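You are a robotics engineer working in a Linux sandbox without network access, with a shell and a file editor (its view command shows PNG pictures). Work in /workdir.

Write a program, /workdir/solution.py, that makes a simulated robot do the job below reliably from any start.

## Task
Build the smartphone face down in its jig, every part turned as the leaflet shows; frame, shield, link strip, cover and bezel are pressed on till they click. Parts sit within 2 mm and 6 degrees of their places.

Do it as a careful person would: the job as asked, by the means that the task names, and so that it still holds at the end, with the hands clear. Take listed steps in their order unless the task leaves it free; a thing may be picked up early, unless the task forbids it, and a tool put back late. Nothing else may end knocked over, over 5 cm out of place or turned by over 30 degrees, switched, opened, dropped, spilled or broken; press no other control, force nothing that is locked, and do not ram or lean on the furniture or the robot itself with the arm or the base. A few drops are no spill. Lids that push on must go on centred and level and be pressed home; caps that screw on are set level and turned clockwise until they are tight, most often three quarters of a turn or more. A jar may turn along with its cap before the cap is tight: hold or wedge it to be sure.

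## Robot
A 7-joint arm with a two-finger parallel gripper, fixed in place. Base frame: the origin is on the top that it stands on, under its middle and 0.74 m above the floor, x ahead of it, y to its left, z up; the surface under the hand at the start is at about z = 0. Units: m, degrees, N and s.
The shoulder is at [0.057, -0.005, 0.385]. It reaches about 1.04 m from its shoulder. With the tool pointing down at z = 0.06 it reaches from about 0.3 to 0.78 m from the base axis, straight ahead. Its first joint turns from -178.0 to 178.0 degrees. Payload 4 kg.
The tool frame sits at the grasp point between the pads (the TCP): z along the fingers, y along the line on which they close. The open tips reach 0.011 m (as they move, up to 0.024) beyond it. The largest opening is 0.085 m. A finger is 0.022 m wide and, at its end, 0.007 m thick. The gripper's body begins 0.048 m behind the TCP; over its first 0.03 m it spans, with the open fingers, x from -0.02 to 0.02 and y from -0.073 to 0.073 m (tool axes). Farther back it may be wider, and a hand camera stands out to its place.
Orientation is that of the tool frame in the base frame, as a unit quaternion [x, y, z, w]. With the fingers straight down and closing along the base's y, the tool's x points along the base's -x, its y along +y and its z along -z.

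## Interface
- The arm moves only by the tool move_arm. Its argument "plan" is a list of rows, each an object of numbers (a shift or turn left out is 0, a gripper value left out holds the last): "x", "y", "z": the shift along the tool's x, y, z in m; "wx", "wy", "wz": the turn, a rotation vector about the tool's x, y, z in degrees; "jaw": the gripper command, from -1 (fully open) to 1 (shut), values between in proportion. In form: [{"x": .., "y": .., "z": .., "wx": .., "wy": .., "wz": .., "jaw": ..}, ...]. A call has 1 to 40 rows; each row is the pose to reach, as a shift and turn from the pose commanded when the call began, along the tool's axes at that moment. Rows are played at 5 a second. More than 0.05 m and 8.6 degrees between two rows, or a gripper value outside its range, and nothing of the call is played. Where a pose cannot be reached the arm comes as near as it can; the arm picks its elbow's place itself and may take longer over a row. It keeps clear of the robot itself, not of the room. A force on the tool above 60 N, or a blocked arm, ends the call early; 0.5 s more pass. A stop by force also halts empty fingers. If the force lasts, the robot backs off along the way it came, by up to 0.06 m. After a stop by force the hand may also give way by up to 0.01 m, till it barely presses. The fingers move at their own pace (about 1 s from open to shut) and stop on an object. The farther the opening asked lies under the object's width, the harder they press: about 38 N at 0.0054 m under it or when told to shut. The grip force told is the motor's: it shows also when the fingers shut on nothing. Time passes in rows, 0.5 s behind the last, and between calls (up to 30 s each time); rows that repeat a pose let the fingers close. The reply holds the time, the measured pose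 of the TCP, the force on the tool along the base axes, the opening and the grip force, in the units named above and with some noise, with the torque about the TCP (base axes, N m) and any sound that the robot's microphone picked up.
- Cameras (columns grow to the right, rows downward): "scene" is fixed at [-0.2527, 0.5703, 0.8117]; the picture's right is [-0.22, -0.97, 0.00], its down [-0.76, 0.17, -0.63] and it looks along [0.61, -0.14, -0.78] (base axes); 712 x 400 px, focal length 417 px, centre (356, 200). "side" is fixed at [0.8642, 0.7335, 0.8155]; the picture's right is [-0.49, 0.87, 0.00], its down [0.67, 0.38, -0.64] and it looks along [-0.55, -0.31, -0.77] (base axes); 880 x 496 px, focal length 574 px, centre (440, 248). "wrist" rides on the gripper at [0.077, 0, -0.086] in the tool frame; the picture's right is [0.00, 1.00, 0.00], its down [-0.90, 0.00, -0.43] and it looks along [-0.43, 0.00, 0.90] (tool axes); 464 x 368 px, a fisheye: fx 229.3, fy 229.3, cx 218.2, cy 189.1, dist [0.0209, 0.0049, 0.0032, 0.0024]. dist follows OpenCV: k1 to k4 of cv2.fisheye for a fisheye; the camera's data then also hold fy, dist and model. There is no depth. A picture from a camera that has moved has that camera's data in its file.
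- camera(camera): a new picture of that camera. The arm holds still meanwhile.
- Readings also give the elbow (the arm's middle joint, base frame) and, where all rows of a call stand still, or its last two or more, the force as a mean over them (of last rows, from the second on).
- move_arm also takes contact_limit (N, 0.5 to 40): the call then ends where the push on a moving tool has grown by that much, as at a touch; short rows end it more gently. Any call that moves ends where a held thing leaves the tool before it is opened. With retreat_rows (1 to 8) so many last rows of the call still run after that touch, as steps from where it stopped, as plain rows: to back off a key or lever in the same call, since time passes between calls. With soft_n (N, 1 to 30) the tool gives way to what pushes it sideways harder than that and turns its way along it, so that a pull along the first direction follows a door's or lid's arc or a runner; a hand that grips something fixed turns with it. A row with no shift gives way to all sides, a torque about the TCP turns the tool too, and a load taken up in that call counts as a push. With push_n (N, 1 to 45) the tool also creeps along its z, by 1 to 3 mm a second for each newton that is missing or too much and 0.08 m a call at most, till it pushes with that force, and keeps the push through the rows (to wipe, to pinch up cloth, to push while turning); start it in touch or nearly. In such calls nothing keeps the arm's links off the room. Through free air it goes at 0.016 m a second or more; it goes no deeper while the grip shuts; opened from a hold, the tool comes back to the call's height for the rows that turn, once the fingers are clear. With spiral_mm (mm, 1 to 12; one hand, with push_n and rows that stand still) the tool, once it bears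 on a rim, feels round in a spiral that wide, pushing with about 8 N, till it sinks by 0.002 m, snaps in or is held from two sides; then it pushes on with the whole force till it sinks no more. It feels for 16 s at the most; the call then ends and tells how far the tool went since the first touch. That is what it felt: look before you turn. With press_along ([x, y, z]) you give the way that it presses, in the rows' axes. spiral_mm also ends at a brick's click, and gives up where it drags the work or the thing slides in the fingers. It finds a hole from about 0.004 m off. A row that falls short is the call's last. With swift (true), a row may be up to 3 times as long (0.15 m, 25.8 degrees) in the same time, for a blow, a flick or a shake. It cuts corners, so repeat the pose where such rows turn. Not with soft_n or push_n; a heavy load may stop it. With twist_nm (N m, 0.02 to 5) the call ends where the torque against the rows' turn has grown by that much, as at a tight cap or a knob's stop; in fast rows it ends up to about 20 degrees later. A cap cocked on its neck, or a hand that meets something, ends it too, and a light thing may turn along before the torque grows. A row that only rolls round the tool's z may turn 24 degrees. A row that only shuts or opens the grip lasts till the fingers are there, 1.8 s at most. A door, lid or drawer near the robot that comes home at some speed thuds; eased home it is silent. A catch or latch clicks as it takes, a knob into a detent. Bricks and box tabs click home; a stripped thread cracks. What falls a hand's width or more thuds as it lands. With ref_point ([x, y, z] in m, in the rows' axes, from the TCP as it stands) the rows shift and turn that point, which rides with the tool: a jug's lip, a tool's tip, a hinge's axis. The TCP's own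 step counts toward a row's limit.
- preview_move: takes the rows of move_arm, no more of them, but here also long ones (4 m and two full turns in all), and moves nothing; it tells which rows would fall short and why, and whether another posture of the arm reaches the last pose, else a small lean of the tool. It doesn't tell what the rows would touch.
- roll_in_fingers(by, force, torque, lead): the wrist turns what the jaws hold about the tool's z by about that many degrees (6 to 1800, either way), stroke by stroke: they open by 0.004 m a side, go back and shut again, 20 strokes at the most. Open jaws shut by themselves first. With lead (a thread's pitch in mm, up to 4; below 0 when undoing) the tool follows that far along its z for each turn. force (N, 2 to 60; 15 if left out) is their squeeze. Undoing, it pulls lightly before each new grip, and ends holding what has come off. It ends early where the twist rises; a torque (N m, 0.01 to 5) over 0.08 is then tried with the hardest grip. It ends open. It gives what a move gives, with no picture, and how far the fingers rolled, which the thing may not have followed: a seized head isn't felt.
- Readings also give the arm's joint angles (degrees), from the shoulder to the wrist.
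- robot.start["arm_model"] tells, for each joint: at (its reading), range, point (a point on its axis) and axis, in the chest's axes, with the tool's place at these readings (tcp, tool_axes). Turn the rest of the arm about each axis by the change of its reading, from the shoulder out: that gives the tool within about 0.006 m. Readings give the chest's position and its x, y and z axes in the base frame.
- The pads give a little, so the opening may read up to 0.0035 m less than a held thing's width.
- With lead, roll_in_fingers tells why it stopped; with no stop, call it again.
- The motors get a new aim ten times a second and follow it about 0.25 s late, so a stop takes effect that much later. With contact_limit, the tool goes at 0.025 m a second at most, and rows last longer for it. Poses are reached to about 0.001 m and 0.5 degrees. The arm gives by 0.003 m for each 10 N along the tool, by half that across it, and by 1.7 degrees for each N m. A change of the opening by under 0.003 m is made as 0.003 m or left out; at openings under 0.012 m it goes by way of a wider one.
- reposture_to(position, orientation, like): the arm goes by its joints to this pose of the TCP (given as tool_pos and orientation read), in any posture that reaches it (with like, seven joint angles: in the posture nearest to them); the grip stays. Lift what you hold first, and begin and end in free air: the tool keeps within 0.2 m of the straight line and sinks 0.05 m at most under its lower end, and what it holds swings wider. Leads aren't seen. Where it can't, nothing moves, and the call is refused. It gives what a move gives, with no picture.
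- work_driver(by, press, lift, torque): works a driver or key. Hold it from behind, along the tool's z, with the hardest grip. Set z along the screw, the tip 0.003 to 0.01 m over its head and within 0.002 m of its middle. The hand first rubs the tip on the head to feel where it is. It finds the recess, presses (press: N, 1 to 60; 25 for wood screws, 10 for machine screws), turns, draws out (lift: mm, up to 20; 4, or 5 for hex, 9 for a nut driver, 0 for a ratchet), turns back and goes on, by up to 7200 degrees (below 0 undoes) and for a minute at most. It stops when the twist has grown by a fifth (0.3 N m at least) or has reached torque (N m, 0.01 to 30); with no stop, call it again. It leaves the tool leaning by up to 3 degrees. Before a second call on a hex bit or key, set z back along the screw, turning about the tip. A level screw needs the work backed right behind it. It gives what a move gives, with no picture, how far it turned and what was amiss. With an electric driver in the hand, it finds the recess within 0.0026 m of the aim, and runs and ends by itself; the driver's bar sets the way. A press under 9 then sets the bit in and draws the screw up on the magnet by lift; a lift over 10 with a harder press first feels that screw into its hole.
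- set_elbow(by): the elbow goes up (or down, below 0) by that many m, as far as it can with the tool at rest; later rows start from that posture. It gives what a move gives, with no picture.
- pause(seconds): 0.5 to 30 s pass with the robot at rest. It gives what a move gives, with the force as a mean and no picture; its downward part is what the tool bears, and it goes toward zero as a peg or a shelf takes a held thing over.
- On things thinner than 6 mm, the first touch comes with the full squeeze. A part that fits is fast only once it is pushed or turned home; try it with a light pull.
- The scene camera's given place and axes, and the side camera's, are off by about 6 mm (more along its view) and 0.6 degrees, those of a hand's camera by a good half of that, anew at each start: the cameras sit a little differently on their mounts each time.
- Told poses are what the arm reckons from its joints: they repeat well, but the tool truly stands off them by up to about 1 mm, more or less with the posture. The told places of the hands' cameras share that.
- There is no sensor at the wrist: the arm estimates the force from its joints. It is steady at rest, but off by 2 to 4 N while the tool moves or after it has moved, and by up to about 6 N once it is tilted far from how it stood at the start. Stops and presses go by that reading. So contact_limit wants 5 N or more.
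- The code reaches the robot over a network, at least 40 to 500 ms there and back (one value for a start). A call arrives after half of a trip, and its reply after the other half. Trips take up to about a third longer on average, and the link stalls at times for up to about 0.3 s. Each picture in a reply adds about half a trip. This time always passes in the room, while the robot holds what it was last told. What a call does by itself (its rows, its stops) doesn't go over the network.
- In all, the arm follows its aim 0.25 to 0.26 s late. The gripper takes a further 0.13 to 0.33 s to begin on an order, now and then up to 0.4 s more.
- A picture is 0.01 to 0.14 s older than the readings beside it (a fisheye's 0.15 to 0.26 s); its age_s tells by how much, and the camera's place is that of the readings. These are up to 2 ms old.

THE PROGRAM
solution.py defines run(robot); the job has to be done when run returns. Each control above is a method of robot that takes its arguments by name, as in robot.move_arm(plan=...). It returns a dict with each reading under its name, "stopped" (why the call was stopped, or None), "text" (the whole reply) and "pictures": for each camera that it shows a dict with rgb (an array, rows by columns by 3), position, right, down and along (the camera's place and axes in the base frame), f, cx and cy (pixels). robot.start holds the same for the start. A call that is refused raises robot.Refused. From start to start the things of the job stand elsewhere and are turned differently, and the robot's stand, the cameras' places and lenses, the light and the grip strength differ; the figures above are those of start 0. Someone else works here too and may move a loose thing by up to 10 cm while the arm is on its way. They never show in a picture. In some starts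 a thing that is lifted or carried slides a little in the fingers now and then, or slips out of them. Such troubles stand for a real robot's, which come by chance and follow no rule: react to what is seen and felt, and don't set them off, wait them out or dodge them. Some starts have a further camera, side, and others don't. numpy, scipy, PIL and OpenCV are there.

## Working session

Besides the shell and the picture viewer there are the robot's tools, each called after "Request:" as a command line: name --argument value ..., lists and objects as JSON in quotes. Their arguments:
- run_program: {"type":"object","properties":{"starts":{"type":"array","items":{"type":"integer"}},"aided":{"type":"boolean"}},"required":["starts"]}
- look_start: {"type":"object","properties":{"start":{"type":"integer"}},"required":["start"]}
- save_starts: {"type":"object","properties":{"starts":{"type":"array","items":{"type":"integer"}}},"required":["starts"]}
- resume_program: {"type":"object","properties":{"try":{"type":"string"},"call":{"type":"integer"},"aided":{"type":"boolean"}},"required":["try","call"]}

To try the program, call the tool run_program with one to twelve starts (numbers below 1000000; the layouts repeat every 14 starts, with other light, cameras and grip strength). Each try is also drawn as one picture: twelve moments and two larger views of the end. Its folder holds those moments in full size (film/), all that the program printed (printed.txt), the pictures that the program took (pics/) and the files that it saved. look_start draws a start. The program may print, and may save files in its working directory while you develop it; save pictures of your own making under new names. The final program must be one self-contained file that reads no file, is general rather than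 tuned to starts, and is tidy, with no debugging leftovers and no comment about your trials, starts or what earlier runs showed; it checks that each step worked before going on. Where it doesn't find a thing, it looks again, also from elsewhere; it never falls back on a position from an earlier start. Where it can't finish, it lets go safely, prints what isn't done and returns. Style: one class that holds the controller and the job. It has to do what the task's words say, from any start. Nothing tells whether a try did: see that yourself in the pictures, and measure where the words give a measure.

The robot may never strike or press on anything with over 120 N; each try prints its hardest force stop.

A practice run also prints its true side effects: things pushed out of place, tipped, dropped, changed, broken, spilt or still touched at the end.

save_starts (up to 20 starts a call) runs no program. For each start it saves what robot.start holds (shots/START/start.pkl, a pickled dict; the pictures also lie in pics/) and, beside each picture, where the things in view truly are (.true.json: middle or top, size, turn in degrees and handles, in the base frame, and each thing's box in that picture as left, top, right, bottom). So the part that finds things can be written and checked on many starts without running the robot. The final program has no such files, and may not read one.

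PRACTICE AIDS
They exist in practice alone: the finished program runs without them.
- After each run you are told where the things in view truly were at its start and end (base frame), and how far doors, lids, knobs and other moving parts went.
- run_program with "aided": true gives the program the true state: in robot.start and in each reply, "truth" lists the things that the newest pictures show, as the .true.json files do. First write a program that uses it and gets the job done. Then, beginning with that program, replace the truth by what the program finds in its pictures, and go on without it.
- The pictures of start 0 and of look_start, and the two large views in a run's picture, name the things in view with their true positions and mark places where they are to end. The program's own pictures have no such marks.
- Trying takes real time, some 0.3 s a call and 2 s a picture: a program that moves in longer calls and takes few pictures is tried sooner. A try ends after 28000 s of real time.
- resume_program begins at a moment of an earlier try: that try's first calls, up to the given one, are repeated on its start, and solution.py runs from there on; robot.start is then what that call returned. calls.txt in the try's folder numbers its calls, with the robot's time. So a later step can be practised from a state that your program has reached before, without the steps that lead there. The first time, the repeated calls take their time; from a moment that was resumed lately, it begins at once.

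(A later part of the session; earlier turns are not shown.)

View /workdir/tmp/a.png

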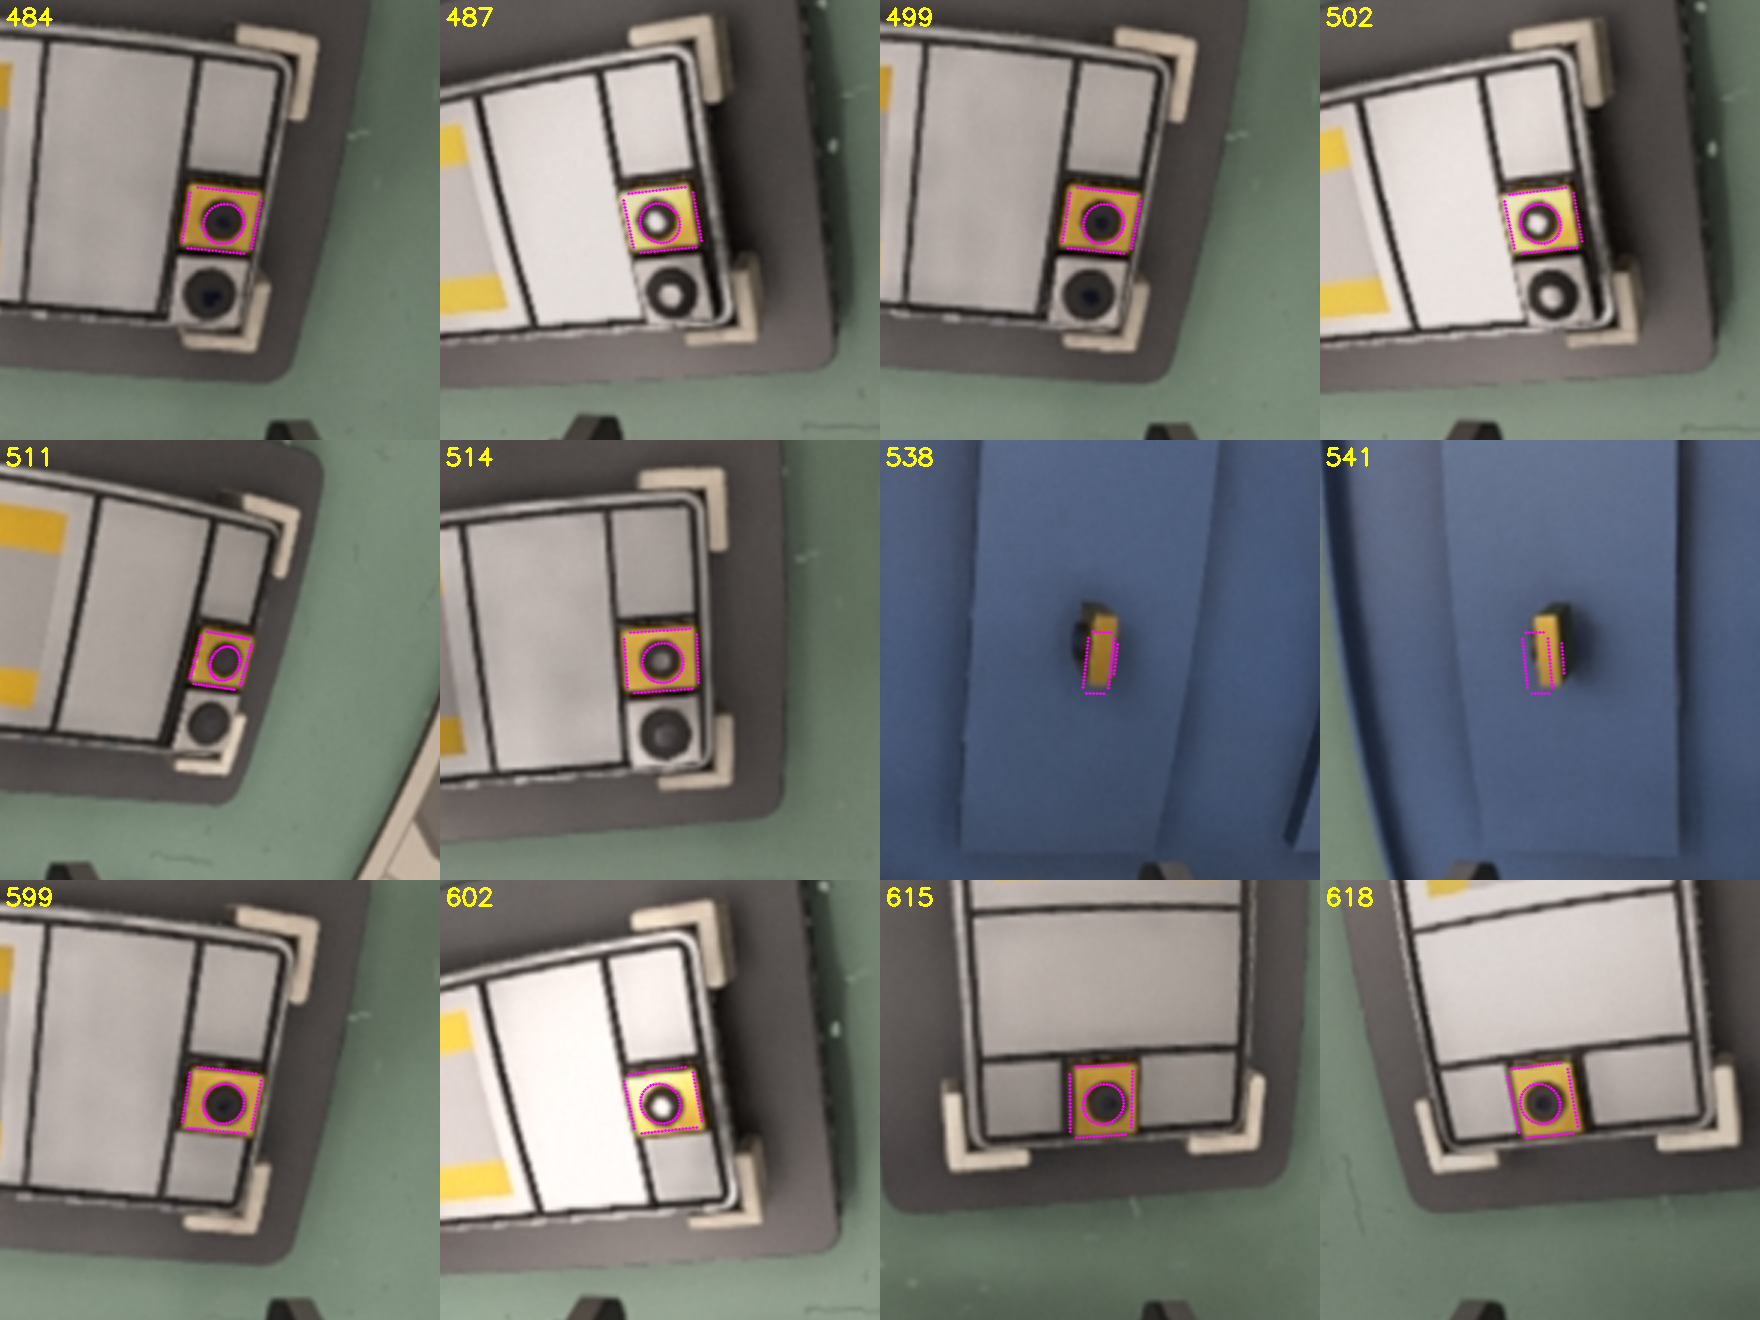

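```bash
cd /workdir && wc -l src/* && cat src/00_head.py src/10_init.py
```

```text
   111 src/00_head.py
    41 src/10_init.py
   345 src/20_vision.py
   227 src/30_arm.py
   425 src/40_find.py
   188 src/50_plan.py
   376 src/60_job.py
     4 src/90_run.py
  1717 total
"""Builds the smartphone in its jig, in the order and the turn that the leaflet shows."""
import contextlib
import functools
import itertools

import cv2
import numpy as np
from scipy.spatial.transform import Rotation

MM = 1e-3
DEG = np.pi / 180

# Typical look of each surface, and how far its hue may stray.
COLOURS = {
    'table': ((130, 157, 138), .06), 'tray': ((86, 108, 148), .11), 'dark': ((60, 61, 61), .09),
    'grey': ((175, 177, 178), .06), 'white': ((225, 222, 212), .06), 'red': ((190, 75, 63), .2),
    'orange': ((215, 145, 85), .15), 'yellow': ((222, 192, 62), .18), 'gold': ((215, 185, 85), .2),
    'copper': ((200, 120, 65), .19), 'teal': ((68, 142, 128), .13), 'green': ((60, 108, 74), .14),
    'blue': ((50, 80, 128), .15), 'slate': ((85, 85, 85), .07), 'steel': ((110, 110, 110), .08),
}

# The stands that are moulded into the small tray, by the part that each is made for: (x, y, width, length) in mm.
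STANDS = {
    'battery': (-95, 48, 43, 46), 'main board': (-5, 62, 43, 21), 'shield': (68, 62, 15, 16),
    'bezel': (-80, -14, 25, 12), 'loudspeaker': (-10, 0, 12, 12), 'charging board': (44, 0, 16, 12),
    'link strip': (108, -28, 8, 60), 'earpiece': (-108, -62, 17, 12), 'gold camera': (-58, -62, 10, 12),
    'silver camera': (-10, -62, 12, 12), 'motor': (40, -62, 10, 12),
}

# Each thing is a stack of plates: (x, y, width, length, bottom, top, colour), in mm from the middle of
# its underside, with y toward the top end of the phone. A length of 0 makes the plate a disc.
MODELS = {
    'jig': [(0, 0, 100, 166, 0, 13.3, 'slate'), (0, 0, 48, 112, 13.3, 20, 'red')]
    + [(a * 32.4, b * 57, 3.6, 20, 13.3, 26, 'white') for a in (-1, 1) for b in (-1, 1)]
    + [(a * 24.2, b * 65.3, 13, 3.4, 13.3, 26, 'white') for a in (-1, 1) for b in (-1, 1)],
    'display': [(0, 0, 60, 126, 0, 3, 'dark'), (0, 0, 55.3, 121.3, 3, 3, 'grey'), (0, 2.8, 46.5, 54.8, 3, 3, 'orange'),
                (0, -46.9, 22.2, 20.3, 3, 3, 'orange'), (0, -45, 9, 7.2, 3, 3, 'dark'), (0, 54.2, 5.8, 0, 3, 3, 'dark')],
    'frame': [(0, 0, 60, 126, 0, 2.5, 'grey')]
    + [(a * 17.7, -14.35, 8.8, 46.2, 2.5, 2.5, 'yellow') for a in (-1, 1)]
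    + [(a * 27.55, 0, 1.6, 123.4, 2.5, 5, 'dark') for a in (-1, 1)]
    + [(0, y, 53.5, 1.6, 2.5, 5, 'dark') for y in (-60.9, -43.3, 14.6, 43.7, 60.9)]
    + [(x, y, 1.6, 16, 2.5, 5, 'dark') for x, y in ((-10.35, -52.1), (12.4, -52.1), (-4.45, 52.3), (10.6, 52.3))],
    'motor': [(0, 0, 12.7, 14.8, 0, 5.8, 'grey'), (0, 0, 8.8, 0, 5.8, 5.8, 'red')],
    'charging board': [(0, 0, 20.1, 14.8, 0, 3, 'blue'), (-1.1, -4, 8.7, 6.8, 3, 4.7, 'grey'),
                       (0, 4.2, 10.1, 4, 3, 4.5, 'dark'), (0, 4.2, 8, 1.4, 4.5, 4.5, 'gold')],
    'loudspeaker': [(0, 0, 14.8, 14.8, 0, 5.7, 'dark'), (0, 0, 10.7, 11.3, 5.7, 5.7, 'grey'),
                    (0, 0, 7.6, 8.3, 5.7, 5.7, 'dark')],
    'silver camera': [(0, 0, 14.5, 14.6, 0, 5.4, 'grey'), (0, 0, 11, 0, 5.4, 7.2, 'dark')],
    'gold camera': [(0, 0, 12.6, 14.6, 0, 5.2, 'gold'), (0, 0, 8.2, 0, 5.2, 7, 'dark')],
    'earpiece': [(0, 0, 20.7, 14.7, 0, 6, 'white'), (0, 0, 14.5, 4.8, 6, 6, 'dark')],
    'main board': [(0, 0, 52.3, 26.2, 0, 3.5, 'green'), (-15.6, 0, 15.6, 16.6, 3.5, 5.6, 'dark'),
                   (3, 4.5, 8, 9.2, 3.5, 4.2, 'dark'), (17, -3, 13.8, 13.8, 3.5, 4.4, 'grey'),
                   (1, -8.5, 10.1, 4, 3.5, 4.5, 'dark'), (1, -8.5, 8, 1.4, 4.5, 4.5, 'gold')],
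    'battery': [(0, 0, 52.1, 54.7, 0, 5, 'dark'), (0, 23, 51.8, 8.7, 5, 5, 'yellow')],
    'shield': [(0, 0, 18.5, 19.5, 0, 2.8, 'copper')],
    'link strip': [(0, 0, 10, 62.6, 0, 1.5, 'orange')] + [(0, b * 34.1, 11.8, 5.8, 0, 2.4, 'grey') for b in (-1, 1)],
    'cover': [(0, 0, 60, 126, 0, 9, 'teal'), (10.6, 52.3, 27, 11, 9, 11, 'dark')],
    'bezel': [(0, 0, 30.1, 14.1, 0, 4.2, 'dark')] + [(a * 7.5, 0, 10.3, 0, 4.2, 4.2, 'steel') for a in (-1, 1)]
    + [(a * 7.5, 0, 8.2, 0, 4.2, 4.2, 'dark') for a in (-1, 1)],
    'small tray': [(0, 0, 300, 210, 0, 4, 'tray')] + [(*stand, 4, 11, 'tray') for stand in STANDS.values()]
    + [(a * 147.5, 0, 5, 210, 0, 11, 'tray') for a in (-1, 1)] + [(0, b * 102.5, 300, 5, 0, 11, 'tray') for b in (-1, 1)],
    'large tray': [(0, 0, 300, 190, 0, 4, 'tray'), (0, 0, 50, 116, 4, 11, 'tray'), (92, 0, 50, 116, 4, 11, 'tray')]
    + [(a * 147.5, 0, 5, 190, 0, 11, 'tray') for a in (-1, 1)] + [(0, b * 92.5, 300, 5, 0, 11, 'tray') for b in (-1, 1)],
}

# The steps: each part, what it is set on, and where on that (mm). All parts are turned as the jig is.
# The link strip only clicks with free room beneath it, so the main board waits on the battery till it has.
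STEPS = (
    ('display', 'jig', (0, 0, 20)),
    ('frame', 'display', (0, 0, 3)),
    ('motor', 'frame', (20, -52.1, 2.5)),
    ('charging board', 'frame', (1, -52.1, 2.5)),
    ('loudspeaker', 'frame', (-18.95, -52.1, 2.5)),
    ('silver camera', 'frame', (19.05, 52.3, 2.5)),
    ('gold camera', 'frame', (3.05, 52.3, 2.5)),
    ('earpiece', 'frame', (-16, 52.3, 2.5)),
    ('battery', 'frame', (0, -14.3, 2.5)),
    ('main board', 'battery', (0, 12, 5)),
    ('shield', 'main board', (-15.6, 0, 4.7)),
    ('link strip', 'main board', (1, -42.8, 4.8)),
    ('main board', 'frame', (0, 29.15, 2.5)),
    ('cover', 'frame', (0, 0, 2.5)),
    ('bezel', 'cover', (10.6, 52.3, 9.4)),
)
TRAYS = ('small tray', 'large tray')
PARTS = tuple(dict.fromkeys(step[0] for step in STEPS))
# In how many turns a thing looks the same.
SYMMETRY = {'loudspeaker': 4, 'silver camera': 4, 'motor': 2, 'gold camera': 2, 'earpiece': 2, 'shield': 2,
            'link strip': 2, 'bezel': 2, 'small tray': 2, 'large tray': 2}
# How high a part's sides are, where that is more than its lowest plate (mm).
FLANKS = {'charging board': 4.6, 'link strip': 1.5}
CLICKING = ('frame', 'shield', 'link strip', 'cover', 'bezel')
# The ways in which a small part may come to lie, as turns from upright: on its face, or on one of its edges.
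TUMBLES = ((0, 180, 0), (90, 0, 0), (-90, 0, 0), (0, 90, 0), (0, -90, 0))

FACE_DOWN = np.diag([-1.0, 1.0, -1.0, 1.0])
CAMERA = np.array([.077, 0, -.086])
SIGHT = np.array([-np.sin(17 * DEG), 0, np.cos(17 * DEG)])
PAD = np.array([0, 0, .02])
CRUISE = .048  # the height that clears all things on the bench
PLAY = .008  # how much wider than a part the fingers open to take it
RELEASE = .004  # and to let go of it
SQUEEZE = .0035  # how much narrower they are told to be while they hold it
PUSH_OPENING = .03  # the opening at which one finger of a leaning hand stands out enough to push
BLUNT = .0023  # the end of a finger that has no pad
PITCH_BITE = (0, 10, 20, 60), (0, .8, .6, -1.1)  # what a pitch of the hand (degrees) adds to a shallow grip's worth (mm)
HOVER = .0015  # how far above its seat a part rests before it clicks
SMALL = .035  # the length up to which a part can turn over as it falls
AWKWARD = 6  # the cost from which a grip is worth preparing for
LEAFLET = np.array([.21, .1485, .002])
CORNERS = np.array(list(itertools.product((-1, 1), repeat=3)))


class Trouble(Exception):
    """A step went wrong in a way that a new attempt may mend."""


class OutOfReach(Trouble):
    """The arm cannot get to a pose."""


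class Stuck(Exception):
    """The job cannot go on."""


class PhoneBuilder:
    """The controller of the arm and the job that it does."""

    def __init__(self, robot):
        self.robot = robot
        self.attitudes = {name: self.build_attitudes(name) for name in MODELS}
        self.models = {name: attitudes[0] for name, attitudes in self.attitudes.items()}
        self.poses = {}
        self.seats = {name: (base, place) for name, base, place in reversed(STEPS)}
        self.fitted, self.astray = set(), set()
        self.failed_holds, self.shoved, self.overview = [], [], []
        self.table = 0.0
        self.snaps = 0
        self.cameras = [name for name in robot.start['pictures'] if name != 'wrist']
        self.held = self.held_width = self.grip = self.leaflet = None
        self.mount = np.eye(4)
        self.balance = np.ones(3, np.float32)
        chain, chest = robot.start['arm_model'], np.array(robot.start['chest position'])
        axes = np.array(chain['axis'])
        self.chain = list(zip(np.array(chain['point']) + chest, axes / np.linalg.norm(axes, axis=1)[:, None],
                              np.radians(chain['at'])))
        self.limits = np.radians(chain['range'])
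        self.chain_end = self.pose(chain['tcp'] + chest, Rotation.from_matrix(np.transpose(chain['tool_axes'])).as_rotvec())
        self.shoulder = np.append(self.chain[0][0][:2], chest[2])
        self.note(robot.start)
        self.aim = self.tool
```

```bash
cd /workdir && cat src/20_vision.py
```

```text
    # ------------------------------------------------------------------ geometry

    @staticmethod
    def pose(position=(0, 0, 0), turn=(0, 0, 0)):
        """A 4 x 4 pose from a position and a rotation vector."""
        matrix = np.eye(4)
        matrix[:3, :3] = cv2.Rodrigues(np.array(turn, float))[0]
        matrix[:3, 3] = position
        return matrix

    @staticmethod
    def apply(pose, points):
        return points @ pose[:3, :3].T + pose[:3, 3]

    @staticmethod
    def turn_of(pose):
        return Rotation.from_matrix(pose[:3, :3]).as_rotvec()

    @staticmethod
    def yaw_of(pose):
        return np.arctan2(pose[1, 0] - pose[0, 1], pose[0, 0] + pose[1, 1])

    @staticmethod
    def tilt_of(pose):
        return np.arccos(min(1, abs(pose[2, 2])))

    def level(self, pose):
        return self.pose(pose[:3, 3], (0, 0, self.yaw_of(pose)))

    def shifted(self, pose, shift):
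        return self.pose(shift) @ pose

    def gap(self, first, second):
        """The shift and the turn that lead from the first pose to the second, along the axes of the first."""
        between = np.linalg.inv(first) @ second
        return between[:3, 3], self.turn_of(between)

    # ------------------------------------------------------------------ models

    def build_attitudes(self, name):
        """A model of a thing for each way in which it can lie, upright first. Its 'frame' is the thing's own axes."""
        upright = dict(self.build_model(MODELS[name]), frame=np.eye(4), flank=FLANKS.get(name, MODELS[name][0][5]) * MM)
        attitudes = [upright]
        solids = [plate for plate in MODELS[name] if plate[5] > plate[4]]
        for turn in TUMBLES if upright['size'].max() < SMALL else ():
            frame = self.pose(turn=np.radians(turn)).round()
            middles = self.apply(frame, upright['middles'])
            halves = abs(self.apply(frame, np.array([(plate[2], plate[3] or plate[2], plate[5] - plate[4]) for plate in solids]))) * MM / 2
            frame[:3, 3] = -np.append(middles[0, :2], (middles - halves)[:, 2].min())
            plates = [(x, y, 2 * a, 2 * b, z - c, z + c, plate[6])
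                      for (x, y, z), (a, b, c), plate in zip((middles + frame[:3, 3]) / MM, halves / MM, solids)]
            attitudes.append(dict(self.build_model(plates), frame=frame, flank=plates[0][5] * MM))
        return attitudes

    def build_model(self, plates):
        """Turns a stack of plates into boxes, and into sample points on the edges that show from above."""
        shape = np.array([plate[:6] for plate in plates], float) * MM
        disc = shape[:, 3] == 0
        shape[disc, 3] = shape[disc, 2]
        half = shape[:, 2:4] / 2
        solid = shape[:, 5] > shape[:, 4]
        model = dict(shape=shape, disc=disc, colours=[plate[6] for plate in plates],
                     size=np.append(2 * (abs(shape[:, :2]) + half).max(0), shape[:, 5].max()),
                     middles=np.c_[shape[:, :2], shape[:, 4:6].mean(1)][solid],
                     halves=np.c_[half * np.where(disc, .8, 1)[:, None], (shape[:, 5] - shape[:, 4]) / 2][solid])
        spacing = np.clip(model['size'][:2].mean() / 40, .7 * MM, 4 * MM)
        points, normals, owners = [], [], []
        for index, middle in enumerate(shape[:, :2]):
            if disc[index]:
                angles = np.linspace(0, 2 * np.pi, int(2 * np.pi * half[index, 0] / spacing) + 4, endpoint=False)
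                outward = np.c_[np.cos(angles), np.sin(angles)]
                rim = outward * half[index]
            else:
                rim, outward = [], []
                for normal in np.array([(1, 0), (-1, 0), (0, 1), (0, -1)]):
                    side = abs(normal[::-1]) * half[index]
                    run = .88 * side.sum() - .5 * MM
                    for share in np.linspace(-1, 1, int(2 * run / spacing) + 1) if run > spacing / 2 else ():
                        rim.append(normal * half[index] + abs(normal[::-1]) * run * share)
                        outward.append(normal)
            points += list(middle + np.array(rim))
            normals += list(outward)
            owners += [index] * len(rim)
        points, normals, owners = np.array(points), np.array(normals, float), np.array(owners)
        inner = self.top_plate(model, points - .25 * MM * normals)
        outer = self.top_plate(model, points + .25 * MM * normals)
        names = np.array(model['colours'] + [''])
        keep = (inner == owners) & (names[inner] != names[outer]) & ((outer < 0) | (shape[outer, 5] <= shape[inner, 5]))
        inner, outer = inner[keep], outer[keep]
        rgb = np.array([COLOURS[name][0] for name in model['colours']], float)
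        step = (rgb[outer] - rgb[inner]) * (outer >= 0)[:, None]
        model.update(points=np.c_[points[keep], shape[inner, 5]], normals=np.c_[normals[keep], np.zeros(keep.sum())],
                     feet=np.where(outer < 0, shape[inner, 4], shape[outer, 5]), inner=names[inner], outline=outer < 0,
                     step=step / np.maximum(np.linalg.norm(step, axis=1), 1)[:, None])
        return model

    @staticmethod
    def top_plate(model, points):
        """For each point of the plan view, the index of the plate that shows there, or -1."""
        order = np.argsort(model['shape'][:, 5], kind='stable')[::-1]
        x, y, width, length = model['shape'][order, :4].T
        across, along = ((points[..., :1] - x) * 2 / width) ** 2, ((points[..., 1:] - y) * 2 / length) ** 2
        inside = np.where(model['disc'][order], across + along, np.maximum(across, along)) <= 1
        return np.where(inside.any(-1), order[inside.argmax(-1)], -1)

    def boxes_of(self, name, pose):
        return pose, self.models[name]['middles'], self.models[name]['halves']

    @staticmethod
    def tip_reach(width):
        """How far the finger tips stand beyond the grasp point at an opening."""
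        return np.sqrt((57.5 * MM) ** 2 - (width / 2 - 5.5 * MM) ** 2) - 33.2 * MM

    def hand_boxes(self, tool, width):
        """The fingers, their links and the gripper's body."""
        tip, inner = self.tip_reach(width), width / 2
        near, far = min(inner, .012), inner + .043
        middles = [(0, 0, -.098)]
        halves = [(.038, .04, .05)]
        for side in (-1, 1):
            middles += [(0, side * (inner + .0035), tip - .019), (0, side * (inner + .011), tip - .036),
                        (0, side * (near + far) / 2, tip - .068)]
            halves += [(.011, .0035, .019), (.012, .011, .014), (.02, (far - near) / 2, .024)]
        return tool, np.array(middles), np.array(halves)

    def hidden(self, points, eye, bodies, margin=0.0):
        """Which of the points lie behind one of the bodies (pose, box middles, box half sizes), seen from the eye."""
        result = np.zeros(len(points), bool)
        for pose, middles, halves in bodies if len(points) else ():
            back = np.linalg.inv(pose)
            start = self.apply(back, points)
            ray = self.apply(back, eye) - start
            ray[abs(ray) < 1e-9] = 1e-9
            grown = halves + (margin, margin, 0)
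            low = (middles - grown - start[:, None]) / ray[:, None]
            high = (middles + grown - start[:, None]) / ray[:, None]
            enter, leave = np.minimum(low, high).max(2), np.maximum(low, high).min(2)
            result |= (leave > np.maximum(enter, 0) + .002).any(1)
        return result

    # ------------------------------------------------------------------ pictures

    def view_of(self, picture, hand=None):
        view = dict(picture, image=picture['rgb'] * (self.balance if hand else np.float32(1)), hand=hand, mounted=np.eye(4))
        view['mounted'][:3] = np.c_[picture['right'], picture['down'], picture['along'], picture['position']]
        return view

    def eye_of(self, view):
        return view['mounted'] @ self.mount if view['hand'] else view['mounted']

    def project(self, view, points):
        """The pixels of points in the base frame, and whether they are in the picture."""
        eye = self.eye_of(view)
        local = (points - eye[:3, 3]) @ eye[:3, :3]
        radius = np.hypot(local[..., 0], local[..., 1]) + 1e-12
        angle = np.arctan2(radius, local[..., 2])
        if view.get('model') == 'fisheye':
            scale = angle * np.polyval(np.append(view['dist'][::-1], 1), angle ** 2) / radius
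        else:
            scale = 1 / np.maximum(local[..., 2], 1e-3)
        pixels = local[..., :2] * scale[..., None] * (view['f'], view.get('fy', view['f'])) + (view['cx'], view['cy'])
        rows, columns = view['image'].shape[:2]
        inside = (pixels > 3).all(-1) & (pixels < (columns - 4, rows - 4)).all(-1) & (angle < 57 * DEG)
        return pixels, inside

    @staticmethod
    def sample(view, pixels):
        flat = pixels.reshape(len(pixels), -1, 2).astype(np.float32)
        values = cv2.remap(view['image'], flat, None, cv2.INTER_CUBIC, borderMode=cv2.BORDER_REPLICATE)
        return values.reshape(pixels.shape[:-1] + (3,))

    @staticmethod
    def hue_of(rgb):
        red, green, blue = np.moveaxis(np.asarray(rgb, np.float32), -1, 0)
        mean = (red + green + blue) / 3 + 12
        return np.stack([(red - green) / mean, ((red + green) / 2 - blue) / mean], -1) * .7

    def likeness(self, rgb, colour, lenience=1.0):
        """How well pixels match a colour, from 0 to 1. Bright metal loses its hue in a highlight."""
        typical, spread = COLOURS[colour]
        match = 1 / (1 + (((self.hue_of(rgb) - self.hue_of(typical)) / (spread * lenience)) ** 2).sum(-1) ** 2 / 2)
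        light = rgb.mean(-1)
        if colour == 'dark':
            return match * np.clip((135 - light) / 55, 0, 1)
        if colour == 'slate':
            return match * np.clip((185 - light) / 50, 0, 1)
        if colour == 'steel':
            return match * np.clip((light - 40) / 40, 0, 1)
        if colour in ('grey', 'white'):
            return match * np.clip((light - 60) / 55, 0, 1)
        if colour in ('gold', 'copper'):
            return np.maximum(match, np.clip((light - 190) / 40, 0, 1) * np.clip((rgb[..., 0] - rgb[..., 2]) / 30, 0, 1))
        return match

    # ------------------------------------------------------------------ fitting a model to pictures

    def match_edges(self, name, pose, view, reach, bodies):
        """Looks for each visible edge point of a model within reach pixels of where the pose puts it.

        Returns the points, how the edge's pixel offset grows as they move, the offsets found and their weights.
        """
        model, eye = self.models[name], self.eye_of(view)[:3, 3]
        normals = model['normals'] @ pose[:3, :3].T
        tops = self.apply(pose, model['points'])
        feet = self.apply(pose, np.c_[model['points'][:, :2], model['feet']])
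        facing = ((eye - tops) * normals).sum(1) > 0
        black = np.isin(model['inner'], ('dark', 'slate', 'tray'))
        points = np.where((facing & black)[:, None], feet, tops)
        pixels, inside = self.project(view, points)
        slope = np.stack([self.project(view, points + axis)[0] - pixels for axis in np.eye(3) * 1e-5], -1) / 1e-5
        along = np.einsum('nij,nj->ni', slope, np.cross(pose[:3, 2], normals))
        along /= np.linalg.norm(along, axis=1)[:, None]
        across = along[:, ::-1] * (-1, 1)
        gradient = np.einsum('ni,nij->nj', across, slope)
        flank = abs((gradient * (tops - feet)).sum(1)) * (facing & ~black)
        trust = np.where(flank > 3.5, .25, np.exp(-(flank / .8) ** 2))
        seen = inside & (trust > .1) & ~self.hidden(points + normals * .1 * MM, eye, [self.boxes_of(name, pose)])
        seen[seen] = ~self.hidden(points[seen], eye, bodies, .6 * MM)
        if view['hand']:
            seen[seen] = ~self.hidden(points[seen], eye, [view['hand']], -.6 * MM if name == self.held else 2 * MM)
        if not seen.any():
            return np.zeros((0, 3)), np.zeros((0, 3)), np.zeros(0), np.zeros(0), np.zeros(0)
        offsets = np.arange(-reach - 2, reach + 2.01, .25)
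        lines = pixels[seen, None] + across[seen, None] * offsets[:, None]
        profile = sum(self.sample(view, lines + along[seen, None] * side) for side in (-1, 0, 1)) / 3
        change = profile[:, 12:-4] - profile[:, 4:-12]
        strength = np.where(model['outline'][seen, None], np.linalg.norm(change, axis=2),
                            np.einsum('nsc,nc->ns', change, model['step'][seen]))
        belongs = np.zeros(strength.shape)
        for colour in set(model['inner'][seen]):
            rows = model['inner'][seen] == colour
            within, beyond = self.likeness(profile[rows, 2:-14], colour), self.likeness(profile[rows, 14:-2], colour)
            belongs[rows] = .25 + .75 * np.clip(within * (1.4 - beyond), 0, 1)
        offsets = offsets[8:-8]
        peak = np.zeros(strength.shape, bool)
        peak[:, 1:-1] = (strength[:, 1:-1] >= strength[:, :-2]) & (strength[:, 1:-1] > strength[:, 2:])
        merit = peak * np.sqrt(np.maximum(strength, 0)) * belongs * np.exp(-.5 * (offsets / reach) ** 2)
        rows, best = np.arange(len(merit)), np.clip(merit.argmax(1), 1, len(offsets) - 2)
        before, at, after = (strength[rows, best + k] for k in (-1, 0, 1))
        found = offsets[best] + .125 * np.clip((after - before) / np.maximum(2 * at - before - after, 1e-6), -1, 1)
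        clear = peak[rows, best] * np.clip((at - 6) / 22, 0, 1) * np.sqrt(belongs[rows, best])
        return points[seen], gradient[seen], found, clear * trust[seen], trust[seen]

    def fit(self, name, pose, views, spread, reaches=(6, 4, 3, 2, 2), bodies=(), calibrate=False):
        """Moves a pose till the model's edges lie on those in the views; with calibrate, the hand camera too.

        spread tells how far it may be off: along its x, y and z in mm, then about them in degrees.
        Returns the pose and the share of the visible edges that agree with it.
        """
        prior = 1 / (np.array(spread) * np.repeat((MM, DEG), 3)) ** 2
        if calibrate:
            prior = np.r_[prior, [(5 * MM) ** -2] * 3, [(.5 * DEG) ** -2] * 3]
        centre = self.pose((0, 0, self.models[name]['points'][:, 2].mean()))
        first = now = pose @ centre
        share = 0.0
        for reach in reaches:
            terms = []
            for view in views:
                points, gradient, *rest = self.match_edges(name, now @ np.linalg.inv(centre), view, reach, bodies)
                moves = [np.c_[gradient @ frame[:3, :3], np.cross(points - frame[:3, 3], gradient) @ frame[:3, :3]]
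                         for frame in (now, self.eye_of(view))]
                terms.append((np.c_[moves[0], -moves[1]][:, :len(prior)], *rest))
            jacobian, found, weight, trust = map(np.concatenate, zip(*terms))
            if trust.sum() < 12:
                return pose, 0.0
            strayed = np.concatenate(self.gap(first, now) + self.gap(np.eye(4), self.mount))[:len(prior)]
            step = np.zeros(len(prior))
            for scale in np.array([.5, .35, .25, .25]) * reach:
                weighted = jacobian.T * (weight / (1 + ((found - jacobian @ step) / scale) ** 2))
                step = np.linalg.solve(weighted @ jacobian + np.diag(prior), weighted @ found - prior * strayed)
            now = now @ self.pose(step[:3], step[3:6])
            if calibrate:
                self.mount = self.mount @ self.pose(step[6:9], step[9:])
            share = (weight * (abs(found - jacobian @ step) < .8)).sum() / trust.sum()
        return now @ np.linalg.inv(centre), share

    def colour_score(self, name, pose, views, bodies=()):
        """How well the colours on a thing's top agree with the views, from 0 to 1."""
        model = self.models[name]
        grid = np.stack(np.meshgrid(*[np.linspace(-.46, .46, 31) * side for side in model['size'][:2]]), -1).reshape(-1, 2)
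        plates = self.top_plate(model, grid)
        points = self.apply(pose, np.c_[grid, model['shape'][plates, 5] + .1 * MM])[plates >= 0]
        colours = np.array(model['colours'])[plates[plates >= 0]]
        matches, in_sight = {colour: [] for colour in set(colours)}, 0
        for view in views:
            eye = self.eye_of(view)[:3, 3]
            pixels, seen = self.project(view, points)
            seen &= ~self.hidden(points, eye, [view['hand']] if view['hand'] else [])
            in_sight += seen.sum()
            seen &= ~self.hidden(points, eye, bodies)
            rgb = self.sample(view, pixels[None])[0]
            for colour in matches:
                matches[colour] += list(self.likeness(rgb[seen & (colours == colour)], colour, 1.3 if colour == 'dark' else 1.1))
        means = [(np.mean(values), len(values)) for values in matches.values() if values]
        if not means:
            return 0.0
        means, counts = np.array(means).T
        return float(np.exp(np.average(np.log(means + .02), weights=np.sqrt(counts))) * min(1, 2 * counts.sum() / in_sight))

    def plan_view(self, view, centre, radius, height, cell):
        """The picture as seen straight from above on a level plane, and where it shows that plane."""
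        steps = np.arange(-radius, radius, cell)
        points = np.stack(np.broadcast_arrays(centre[0] + steps[None], centre[1] + steps[:, None], height), -1)
        pixels, seen = self.project(view, points)
        if view['hand']:
            coarse = points[::4, ::4]
            blocked = self.hidden(coarse.reshape(-1, 3), self.eye_of(view)[:3, 3], [view['hand']], 2 * MM)
            seen &= ~np.kron(blocked.reshape(coarse.shape[:2]), np.ones((4, 4), bool))[:len(steps), :len(steps)]
        return self.sample(view, pixels), seen, points

    def candidates(self, name, view, centre, radius, height, count=3):
        """The likeliest level poses of a thing with its top near a height, by its pattern of colours: (score, pose)."""
        model = self.models[name]
        size = model['size']
        cell = max(.9 * MM, size[:2].mean() / 45)
        span = np.hypot(*size[:2]) / 2 + 4 * cell
        rgb, seen, points = self.plan_view(view, centre, radius + span, height, cell)
        colours = sorted(set(model['colours']))
        maps = {colour: np.where(seen, self.likeness(rgb, colour), .25).astype(np.float32) for colour in colours}
        reach = int(span / cell)
        grid = np.stack(np.meshgrid(*[np.arange(-reach, reach + 1) * cell] * 2), -1)
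        best = yaws = 0
        for yaw in np.arange(0, 360, 8 if size[:2].max() > .04 else 15) * DEG:
            local = grid @ self.pose(turn=(0, 0, yaw))[:2, :2]
            plates = self.top_plate(model, local)
            beyond = (abs(local) - size[:2] / 2).max(-1)
            ring = (beyond > cell) & (beyond < 4 * cell)
            total = weights = 0
            for colour in colours:
                own = np.append(np.array(model['colours']) == colour, False)[plates]
                other = (ring | (plates >= 0)) & ~own
                if own.any():
                    kernel = (own / own.sum() - .7 * other / other.sum()).astype(np.float32)
                    weight = own.sum() ** .25
                    total = total + weight * np.log(np.maximum(cv2.matchTemplate(maps[colour], kernel, cv2.TM_CCORR), 0) + .05)
                    weights += weight
            score = np.exp(total / weights)
            yaws, best = np.where(score > best, yaw, yaws), np.maximum(score, best)
        found = []
        for _ in range(count):
            row, column = np.unravel_index(best.argmax(), best.shape)
            place = points[row + reach, column + reach] - (0, 0, model['points'][:, 2].mean())
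            found.append((float(best[row, column]), self.pose(place, (0, 0, yaws[row, column]))))
            cv2.circle(best, (int(column), int(row)), int(size[:2].min() / cell * .6) + 1, 0, -1)
        return found
```

```bash
cd /workdir && cat src/30_arm.py
```

```text
    # ------------------------------------------------------------------ the arm's reach

    def forward(self, joints):
        """The tool's pose at these joint angles, and a point and the axis of each joint."""
        pose, points, axes = np.eye(4), [], []
        for (point, axis, zero), angle in zip(self.chain, joints):
            points.append(self.apply(pose, point))
            axes.append(pose[:3, :3] @ axis)
            step = self.pose(turn=axis * (angle - zero))
            step[:3, 3] = point - step[:3, :3] @ point
            pose = pose @ step
        return pose @ self.chain_end, np.array(points), np.array(axes)

    def wrist_of(self, tool):
        """Where the wrist's middle is, seen from the shoulder."""
        return tool[..., :3, 3] - .3095 * tool[..., :3, 2] - self.shoulder

    def postures(self, tool):
        """Joint angles with the elbow up that reach a pose clear of their stops and of the leaflet, best first."""
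        wrist = self.wrist_of(tool)
        if not .247 < np.linalg.norm(wrist) < .729:
            return
        bearing, free = np.arctan2(wrist[1], wrist[0]), [0, 1, 3, 4, 5, 6]
        for swivel in np.array([0, -.3, .3, -.6, -.9]) * (1 if bearing > 0 else -1):
            joints = np.array([bearing, .6, swivel, 1.6, 0, .9, self.yaw_of(tool @ FACE_DOWN) - bearing + np.pi])
            for _ in range(40):
                pose, points, axes = self.forward(joints)
                error = np.r_[tool[:3, 3] - pose[:3, 3], .3 * cv2.Rodrigues(tool[:3, :3] @ pose[:3, :3].T)[0].ravel()]
                if np.linalg.norm(error) < 1e-4:
                    joints = (joints + np.pi) % (2 * np.pi) - np.pi
                    inside = (joints > self.limits[:, 0] + 3 * DEG) & (joints < self.limits[:, 1] - 3 * DEG)
                    if inside.all() and self.leaflet_gap(joints) > .025:
                        yield joints
                    break
                jacobian = np.c_[np.cross(axes, pose[:3, 3] - points), .3 * axes].T[:, free]
                step = jacobian.T @ np.linalg.solve(jacobian @ jacobian.T + 1e-5 * np.eye(6), error)
                joints[free] += step * min(1, .4 / abs(step).max())
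                joints[3] = max(joints[3], .05)

    def reaches(self, tool):
        """Whether the arm can take up a pose. Near the base, the robot is asked whether it would meet itself."""
        if next(self.postures(tool), None) is None:
            return False
        if np.linalg.norm(tool[:2, 3]) > .42:
            return True
        try:
            verdict = self.robot.preview_move(plan=self.rows_to([tool]))['text']
        except self.robot.Refused:
            return False
        return 'every row is in reach' in verdict or 'another posture' in verdict

    def leaflet_gap(self, joints):
        """How far the forearm, the hand and its camera stay from the leaflet."""
        if self.leaflet is None:
            return 1.0
        tool, points, _ = self.forward(joints)
        wrist = self.wrist_of(tool) + self.shoulder
        balls = np.r_[np.linspace(points[3], wrist, 5), np.linspace(wrist, self.apply(tool, np.array([0, 0, -.02])), 6),
                      [self.apply(tool, CAMERA)]]
        beyond = abs(self.apply(np.linalg.inv(self.leaflet), balls)) - LEAFLET
        return (np.linalg.norm(np.maximum(beyond, 0), axis=1) - np.r_[[.05] * 5, [.06] * 6, .03]).min()

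    def hand_points(self, width):
        """The corners of the hand and of its camera, along the tool's axes."""
        _, middles, halves = self.hand_boxes(None, width)
        return np.r_[(middles[:, None] + halves[:, None] * CORNERS).reshape(-1, 3), CAMERA + .022 * CORNERS]

    def corners_of(self, name):
        return (CORNERS + (0, 0, 1)) * self.models[name]['size'] / 2

    def load_points(self, tool):
        """The corners of the hand and of what it holds."""
        points = self.hand_points(self.width)
        if self.held:
            points = np.r_[points, self.apply(self.grip, self.corners_of(self.held))]
        return self.apply(tool, points)

    def lowest(self, tool):
        return self.load_points(tool)[:, 2].min() - self.table

    def lifted(self, tool):
        """The pose, raised as far as it takes to pass over all that lies on the table."""
        return self.shifted(tool, (0, 0, max(0, CRUISE - self.lowest(tool))))

    # ------------------------------------------------------------------ moving

    def note(self, reply):
        self.tool = self.pose(reply['tool_pos'], Rotation.from_quat(reply['orientation']).as_rotvec())
        self.joints = np.radians(reply['joint angles'])
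        self.width, self.force = reply['width'], np.array(reply.get('mean force', reply['force']))
        self.reply = reply
        if self.held:
            self.place(self.held, self.tool @ self.grip)

    def command(self, control, **arguments):
        """Uses one of the robot's controls and keeps the readings that come back."""
        try:
            self.note(getattr(self.robot, control)(**arguments))
        except self.robot.Refused as refusal:
            raise OutOfReach(f'{control} was refused: {refusal}') from None
        self.snaps += self.reply['text'].count('snap')
        if self.reply['stopped']:
            self.aim = self.tool
        if self.held and (self.reply['gripper_force'] < 1.5 or self.width < self.held_width - 1.5 * MM):
            name, self.held = self.held, None
            self.let_lie(name)
            self.astray.add(name)
            raise Trouble(f'the {name} slipped out of the fingers')

    def rows_to(self, poses):
        return [dict(zip(('x', 'y', 'z', 'wx', 'wy', 'wz'), np.r_[shift, turn / DEG].tolist()))
                for shift, turn in (self.gap(self.aim, pose) for pose in poses)]

    def follow(self, poses, **options):
        """Moves the tool through poses, one for each row, and keeps track of the pose that the arm is aiming at."""
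        self.command('move_arm', plan=self.rows_to(poses), **options)
        if not self.reply['stopped']:
            self.aim = poses[-1]
            if np.linalg.norm(self.gap(self.tool, self.aim)[0]) > .008 + .0006 * np.linalg.norm(self.force):
                self.aim = self.tool

    def glide(self, target, step=.025, rest=0, **options):
        """Moves the tool in a straight line, by a step for each row, and lets it rest there for some rows."""
        shift, turn = self.gap(self.aim, target)
        count = min(40 - rest, int(max(np.linalg.norm(shift) / step, np.linalg.norm(turn) / (7 * DEG))) + 1)
        shares = np.minimum(np.arange(1, count + rest + 1) / count, 1)
        self.follow([self.aim @ self.pose(shift * share, turn * share) for share in shares], **options)

    def settle(self, target, tolerance=.3 * MM, tries=3):
        """Corrects the aim till the readings agree with the target."""
        for _ in range(tries):
            shift, turn = self.gap(self.tool, target)
            if np.linalg.norm(shift) < tolerance and np.linalg.norm(turn) < .4 * DEG:
                return
            self.glide(self.aim @ self.pose(.8 * shift, .8 * turn), rest=3)

    def swing(self, target, splits=3):
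        """Goes to a pose by the joints, in several hops where one would sag or graze the leaflet."""
        for goal in itertools.islice(self.postures(target), 3):
            path = np.linspace(self.joints, goal, 9)[1:-1]
            points = np.vstack([self.load_points(self.forward(joints)[0]) for joints in path])
            sags = points[:, 2].min() < self.table + .032 or self.headroom(points, self.held).min() < .005
            grazes = min(self.leaflet_gap(joints) for joints in path) < .015
            if splits and (sags or grazes):
                middle = self.lifted(self.forward(path[3])[0])
                if grazes:
                    middle = self.shifted(middle, .08 * self.leaflet[:3, 2])
                for spread in (0, .2, .4):
                    stop = self.shifted(middle, spread * middle[:3, 3] * (1, 1, 0))
                    if self.reaches(stop):
                        self.swing(stop, splits - 1)
                        return self.swing(target, splits - 1)
            try:
                self.command('reposture_to', position=target[:3, 3].tolist(), like=np.degrees(goal).tolist(),
                             orientation=Rotation.from_matrix(target[:3, :3]).as_quat().tolist())
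            except OutOfReach:
                continue
            if self.reply['stopped'] or np.linalg.norm(self.gap(self.tool, target)[0]) > 5 * MM:
                self.aim = self.tool
                raise Trouble(f'the arm did not arrive: {self.reply["stopped"]}')
            self.aim = target
            return
        raise OutOfReach('the arm finds no way there')

    def rise(self):
        """Goes straight up to cruising height."""
        if self.lowest(self.tool) < CRUISE - 3 * MM:
            self.glide(self.lifted(self.aim), step=.01)

    def climb(self, height):
        """Goes well up, with the elbow on top, from where the arm can turn every way."""
        self.glide(self.shifted(self.aim, (0, 0, max(0, height - self.lowest(self.aim)))))
        if abs(self.joints[2]) > 35 * DEG:
            self.command('set_elbow', by=.3)

    def travel(self, target):
        """Goes to cruising height over a pose, by a higher way where there is no low one."""
        self.rise()
        goal = self.lifted(target)
        try:
            self.swing(goal)
        except OutOfReach:
            self.climb(.16)
            self.swing(self.shifted(goal, (0, 0, .11)))
            self.glide(goal)
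            if np.linalg.norm(self.gap(self.tool, goal)[0]) > 5 * MM:
                raise

    def open_to(self, width):
        self.command('move_arm', plan=[{'jaw': float(np.clip(1 - width / .0425, -1, 1))}])

    # ------------------------------------------------------------------ looking

    def picture(self):
        """A picture from the hand camera, taken once the arm has come to rest."""
        self.command('pause', seconds=.5)
        picture = self.robot.camera(camera='wrist')['pictures']['wrist']
        return self.view_of(picture, self.hand_boxes(self.tool, self.width))

    def outward(self, point):
        """The axis to turn about so that fingers over a point lean away from the arm's base."""
        way = (point - self.shoulder)[:2]
        return np.array([way[1], -way[0], 0]) / np.linalg.norm(way)

    def spin_of(self, tool):
        """Roughly the last joint's angle at a pose."""
        wrist = self.wrist_of(tool)
        return (self.yaw_of(tool @ FACE_DOWN) - np.arctan2(wrist[1], wrist[0])) % (2 * np.pi) - np.pi

    def look_at(self, point, distance, side=0, spin=None):
        """Takes a picture of a point, from some degrees to one side, with the last joint near an angle."""
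        spin = self.joints[6] if spin is None else spin
        sight = CAMERA + distance * self.pose(turn=(side * DEG, 0, 0))[:3, :3] @ SIGHT
        options = []
        for yaw, lean in itertools.product(range(0, 360, 10), (0, 12, 24, 36, 48, -12, -24)):
            tool = self.pose(turn=self.outward(point) * lean * DEG) @ self.pose(turn=(0, 0, yaw * DEG)) @ FACE_DOWN
            tool = self.lifted(self.shifted(tool, point - self.apply(tool, sight)))
            eye = self.apply(tool, CAMERA) - point
            slant = max(0, np.arccos(eye[2] / np.linalg.norm(eye)) - 28 * DEG)
            options.append((abs(lean) * DEG + 1.5 * slant + .2 * abs(self.spin_of(tool) - spin), tool))
        tools = (tool for _, tool in sorted(options, key=lambda option: option[0]) if self.reaches(tool))
        for tool in itertools.islice(tools, 0, 40, 3):
            with contextlib.suppress(OutOfReach):
                self.travel(tool)
                return dict(self.picture(), middle=point)
        raise OutOfReach('no place to look from')
```

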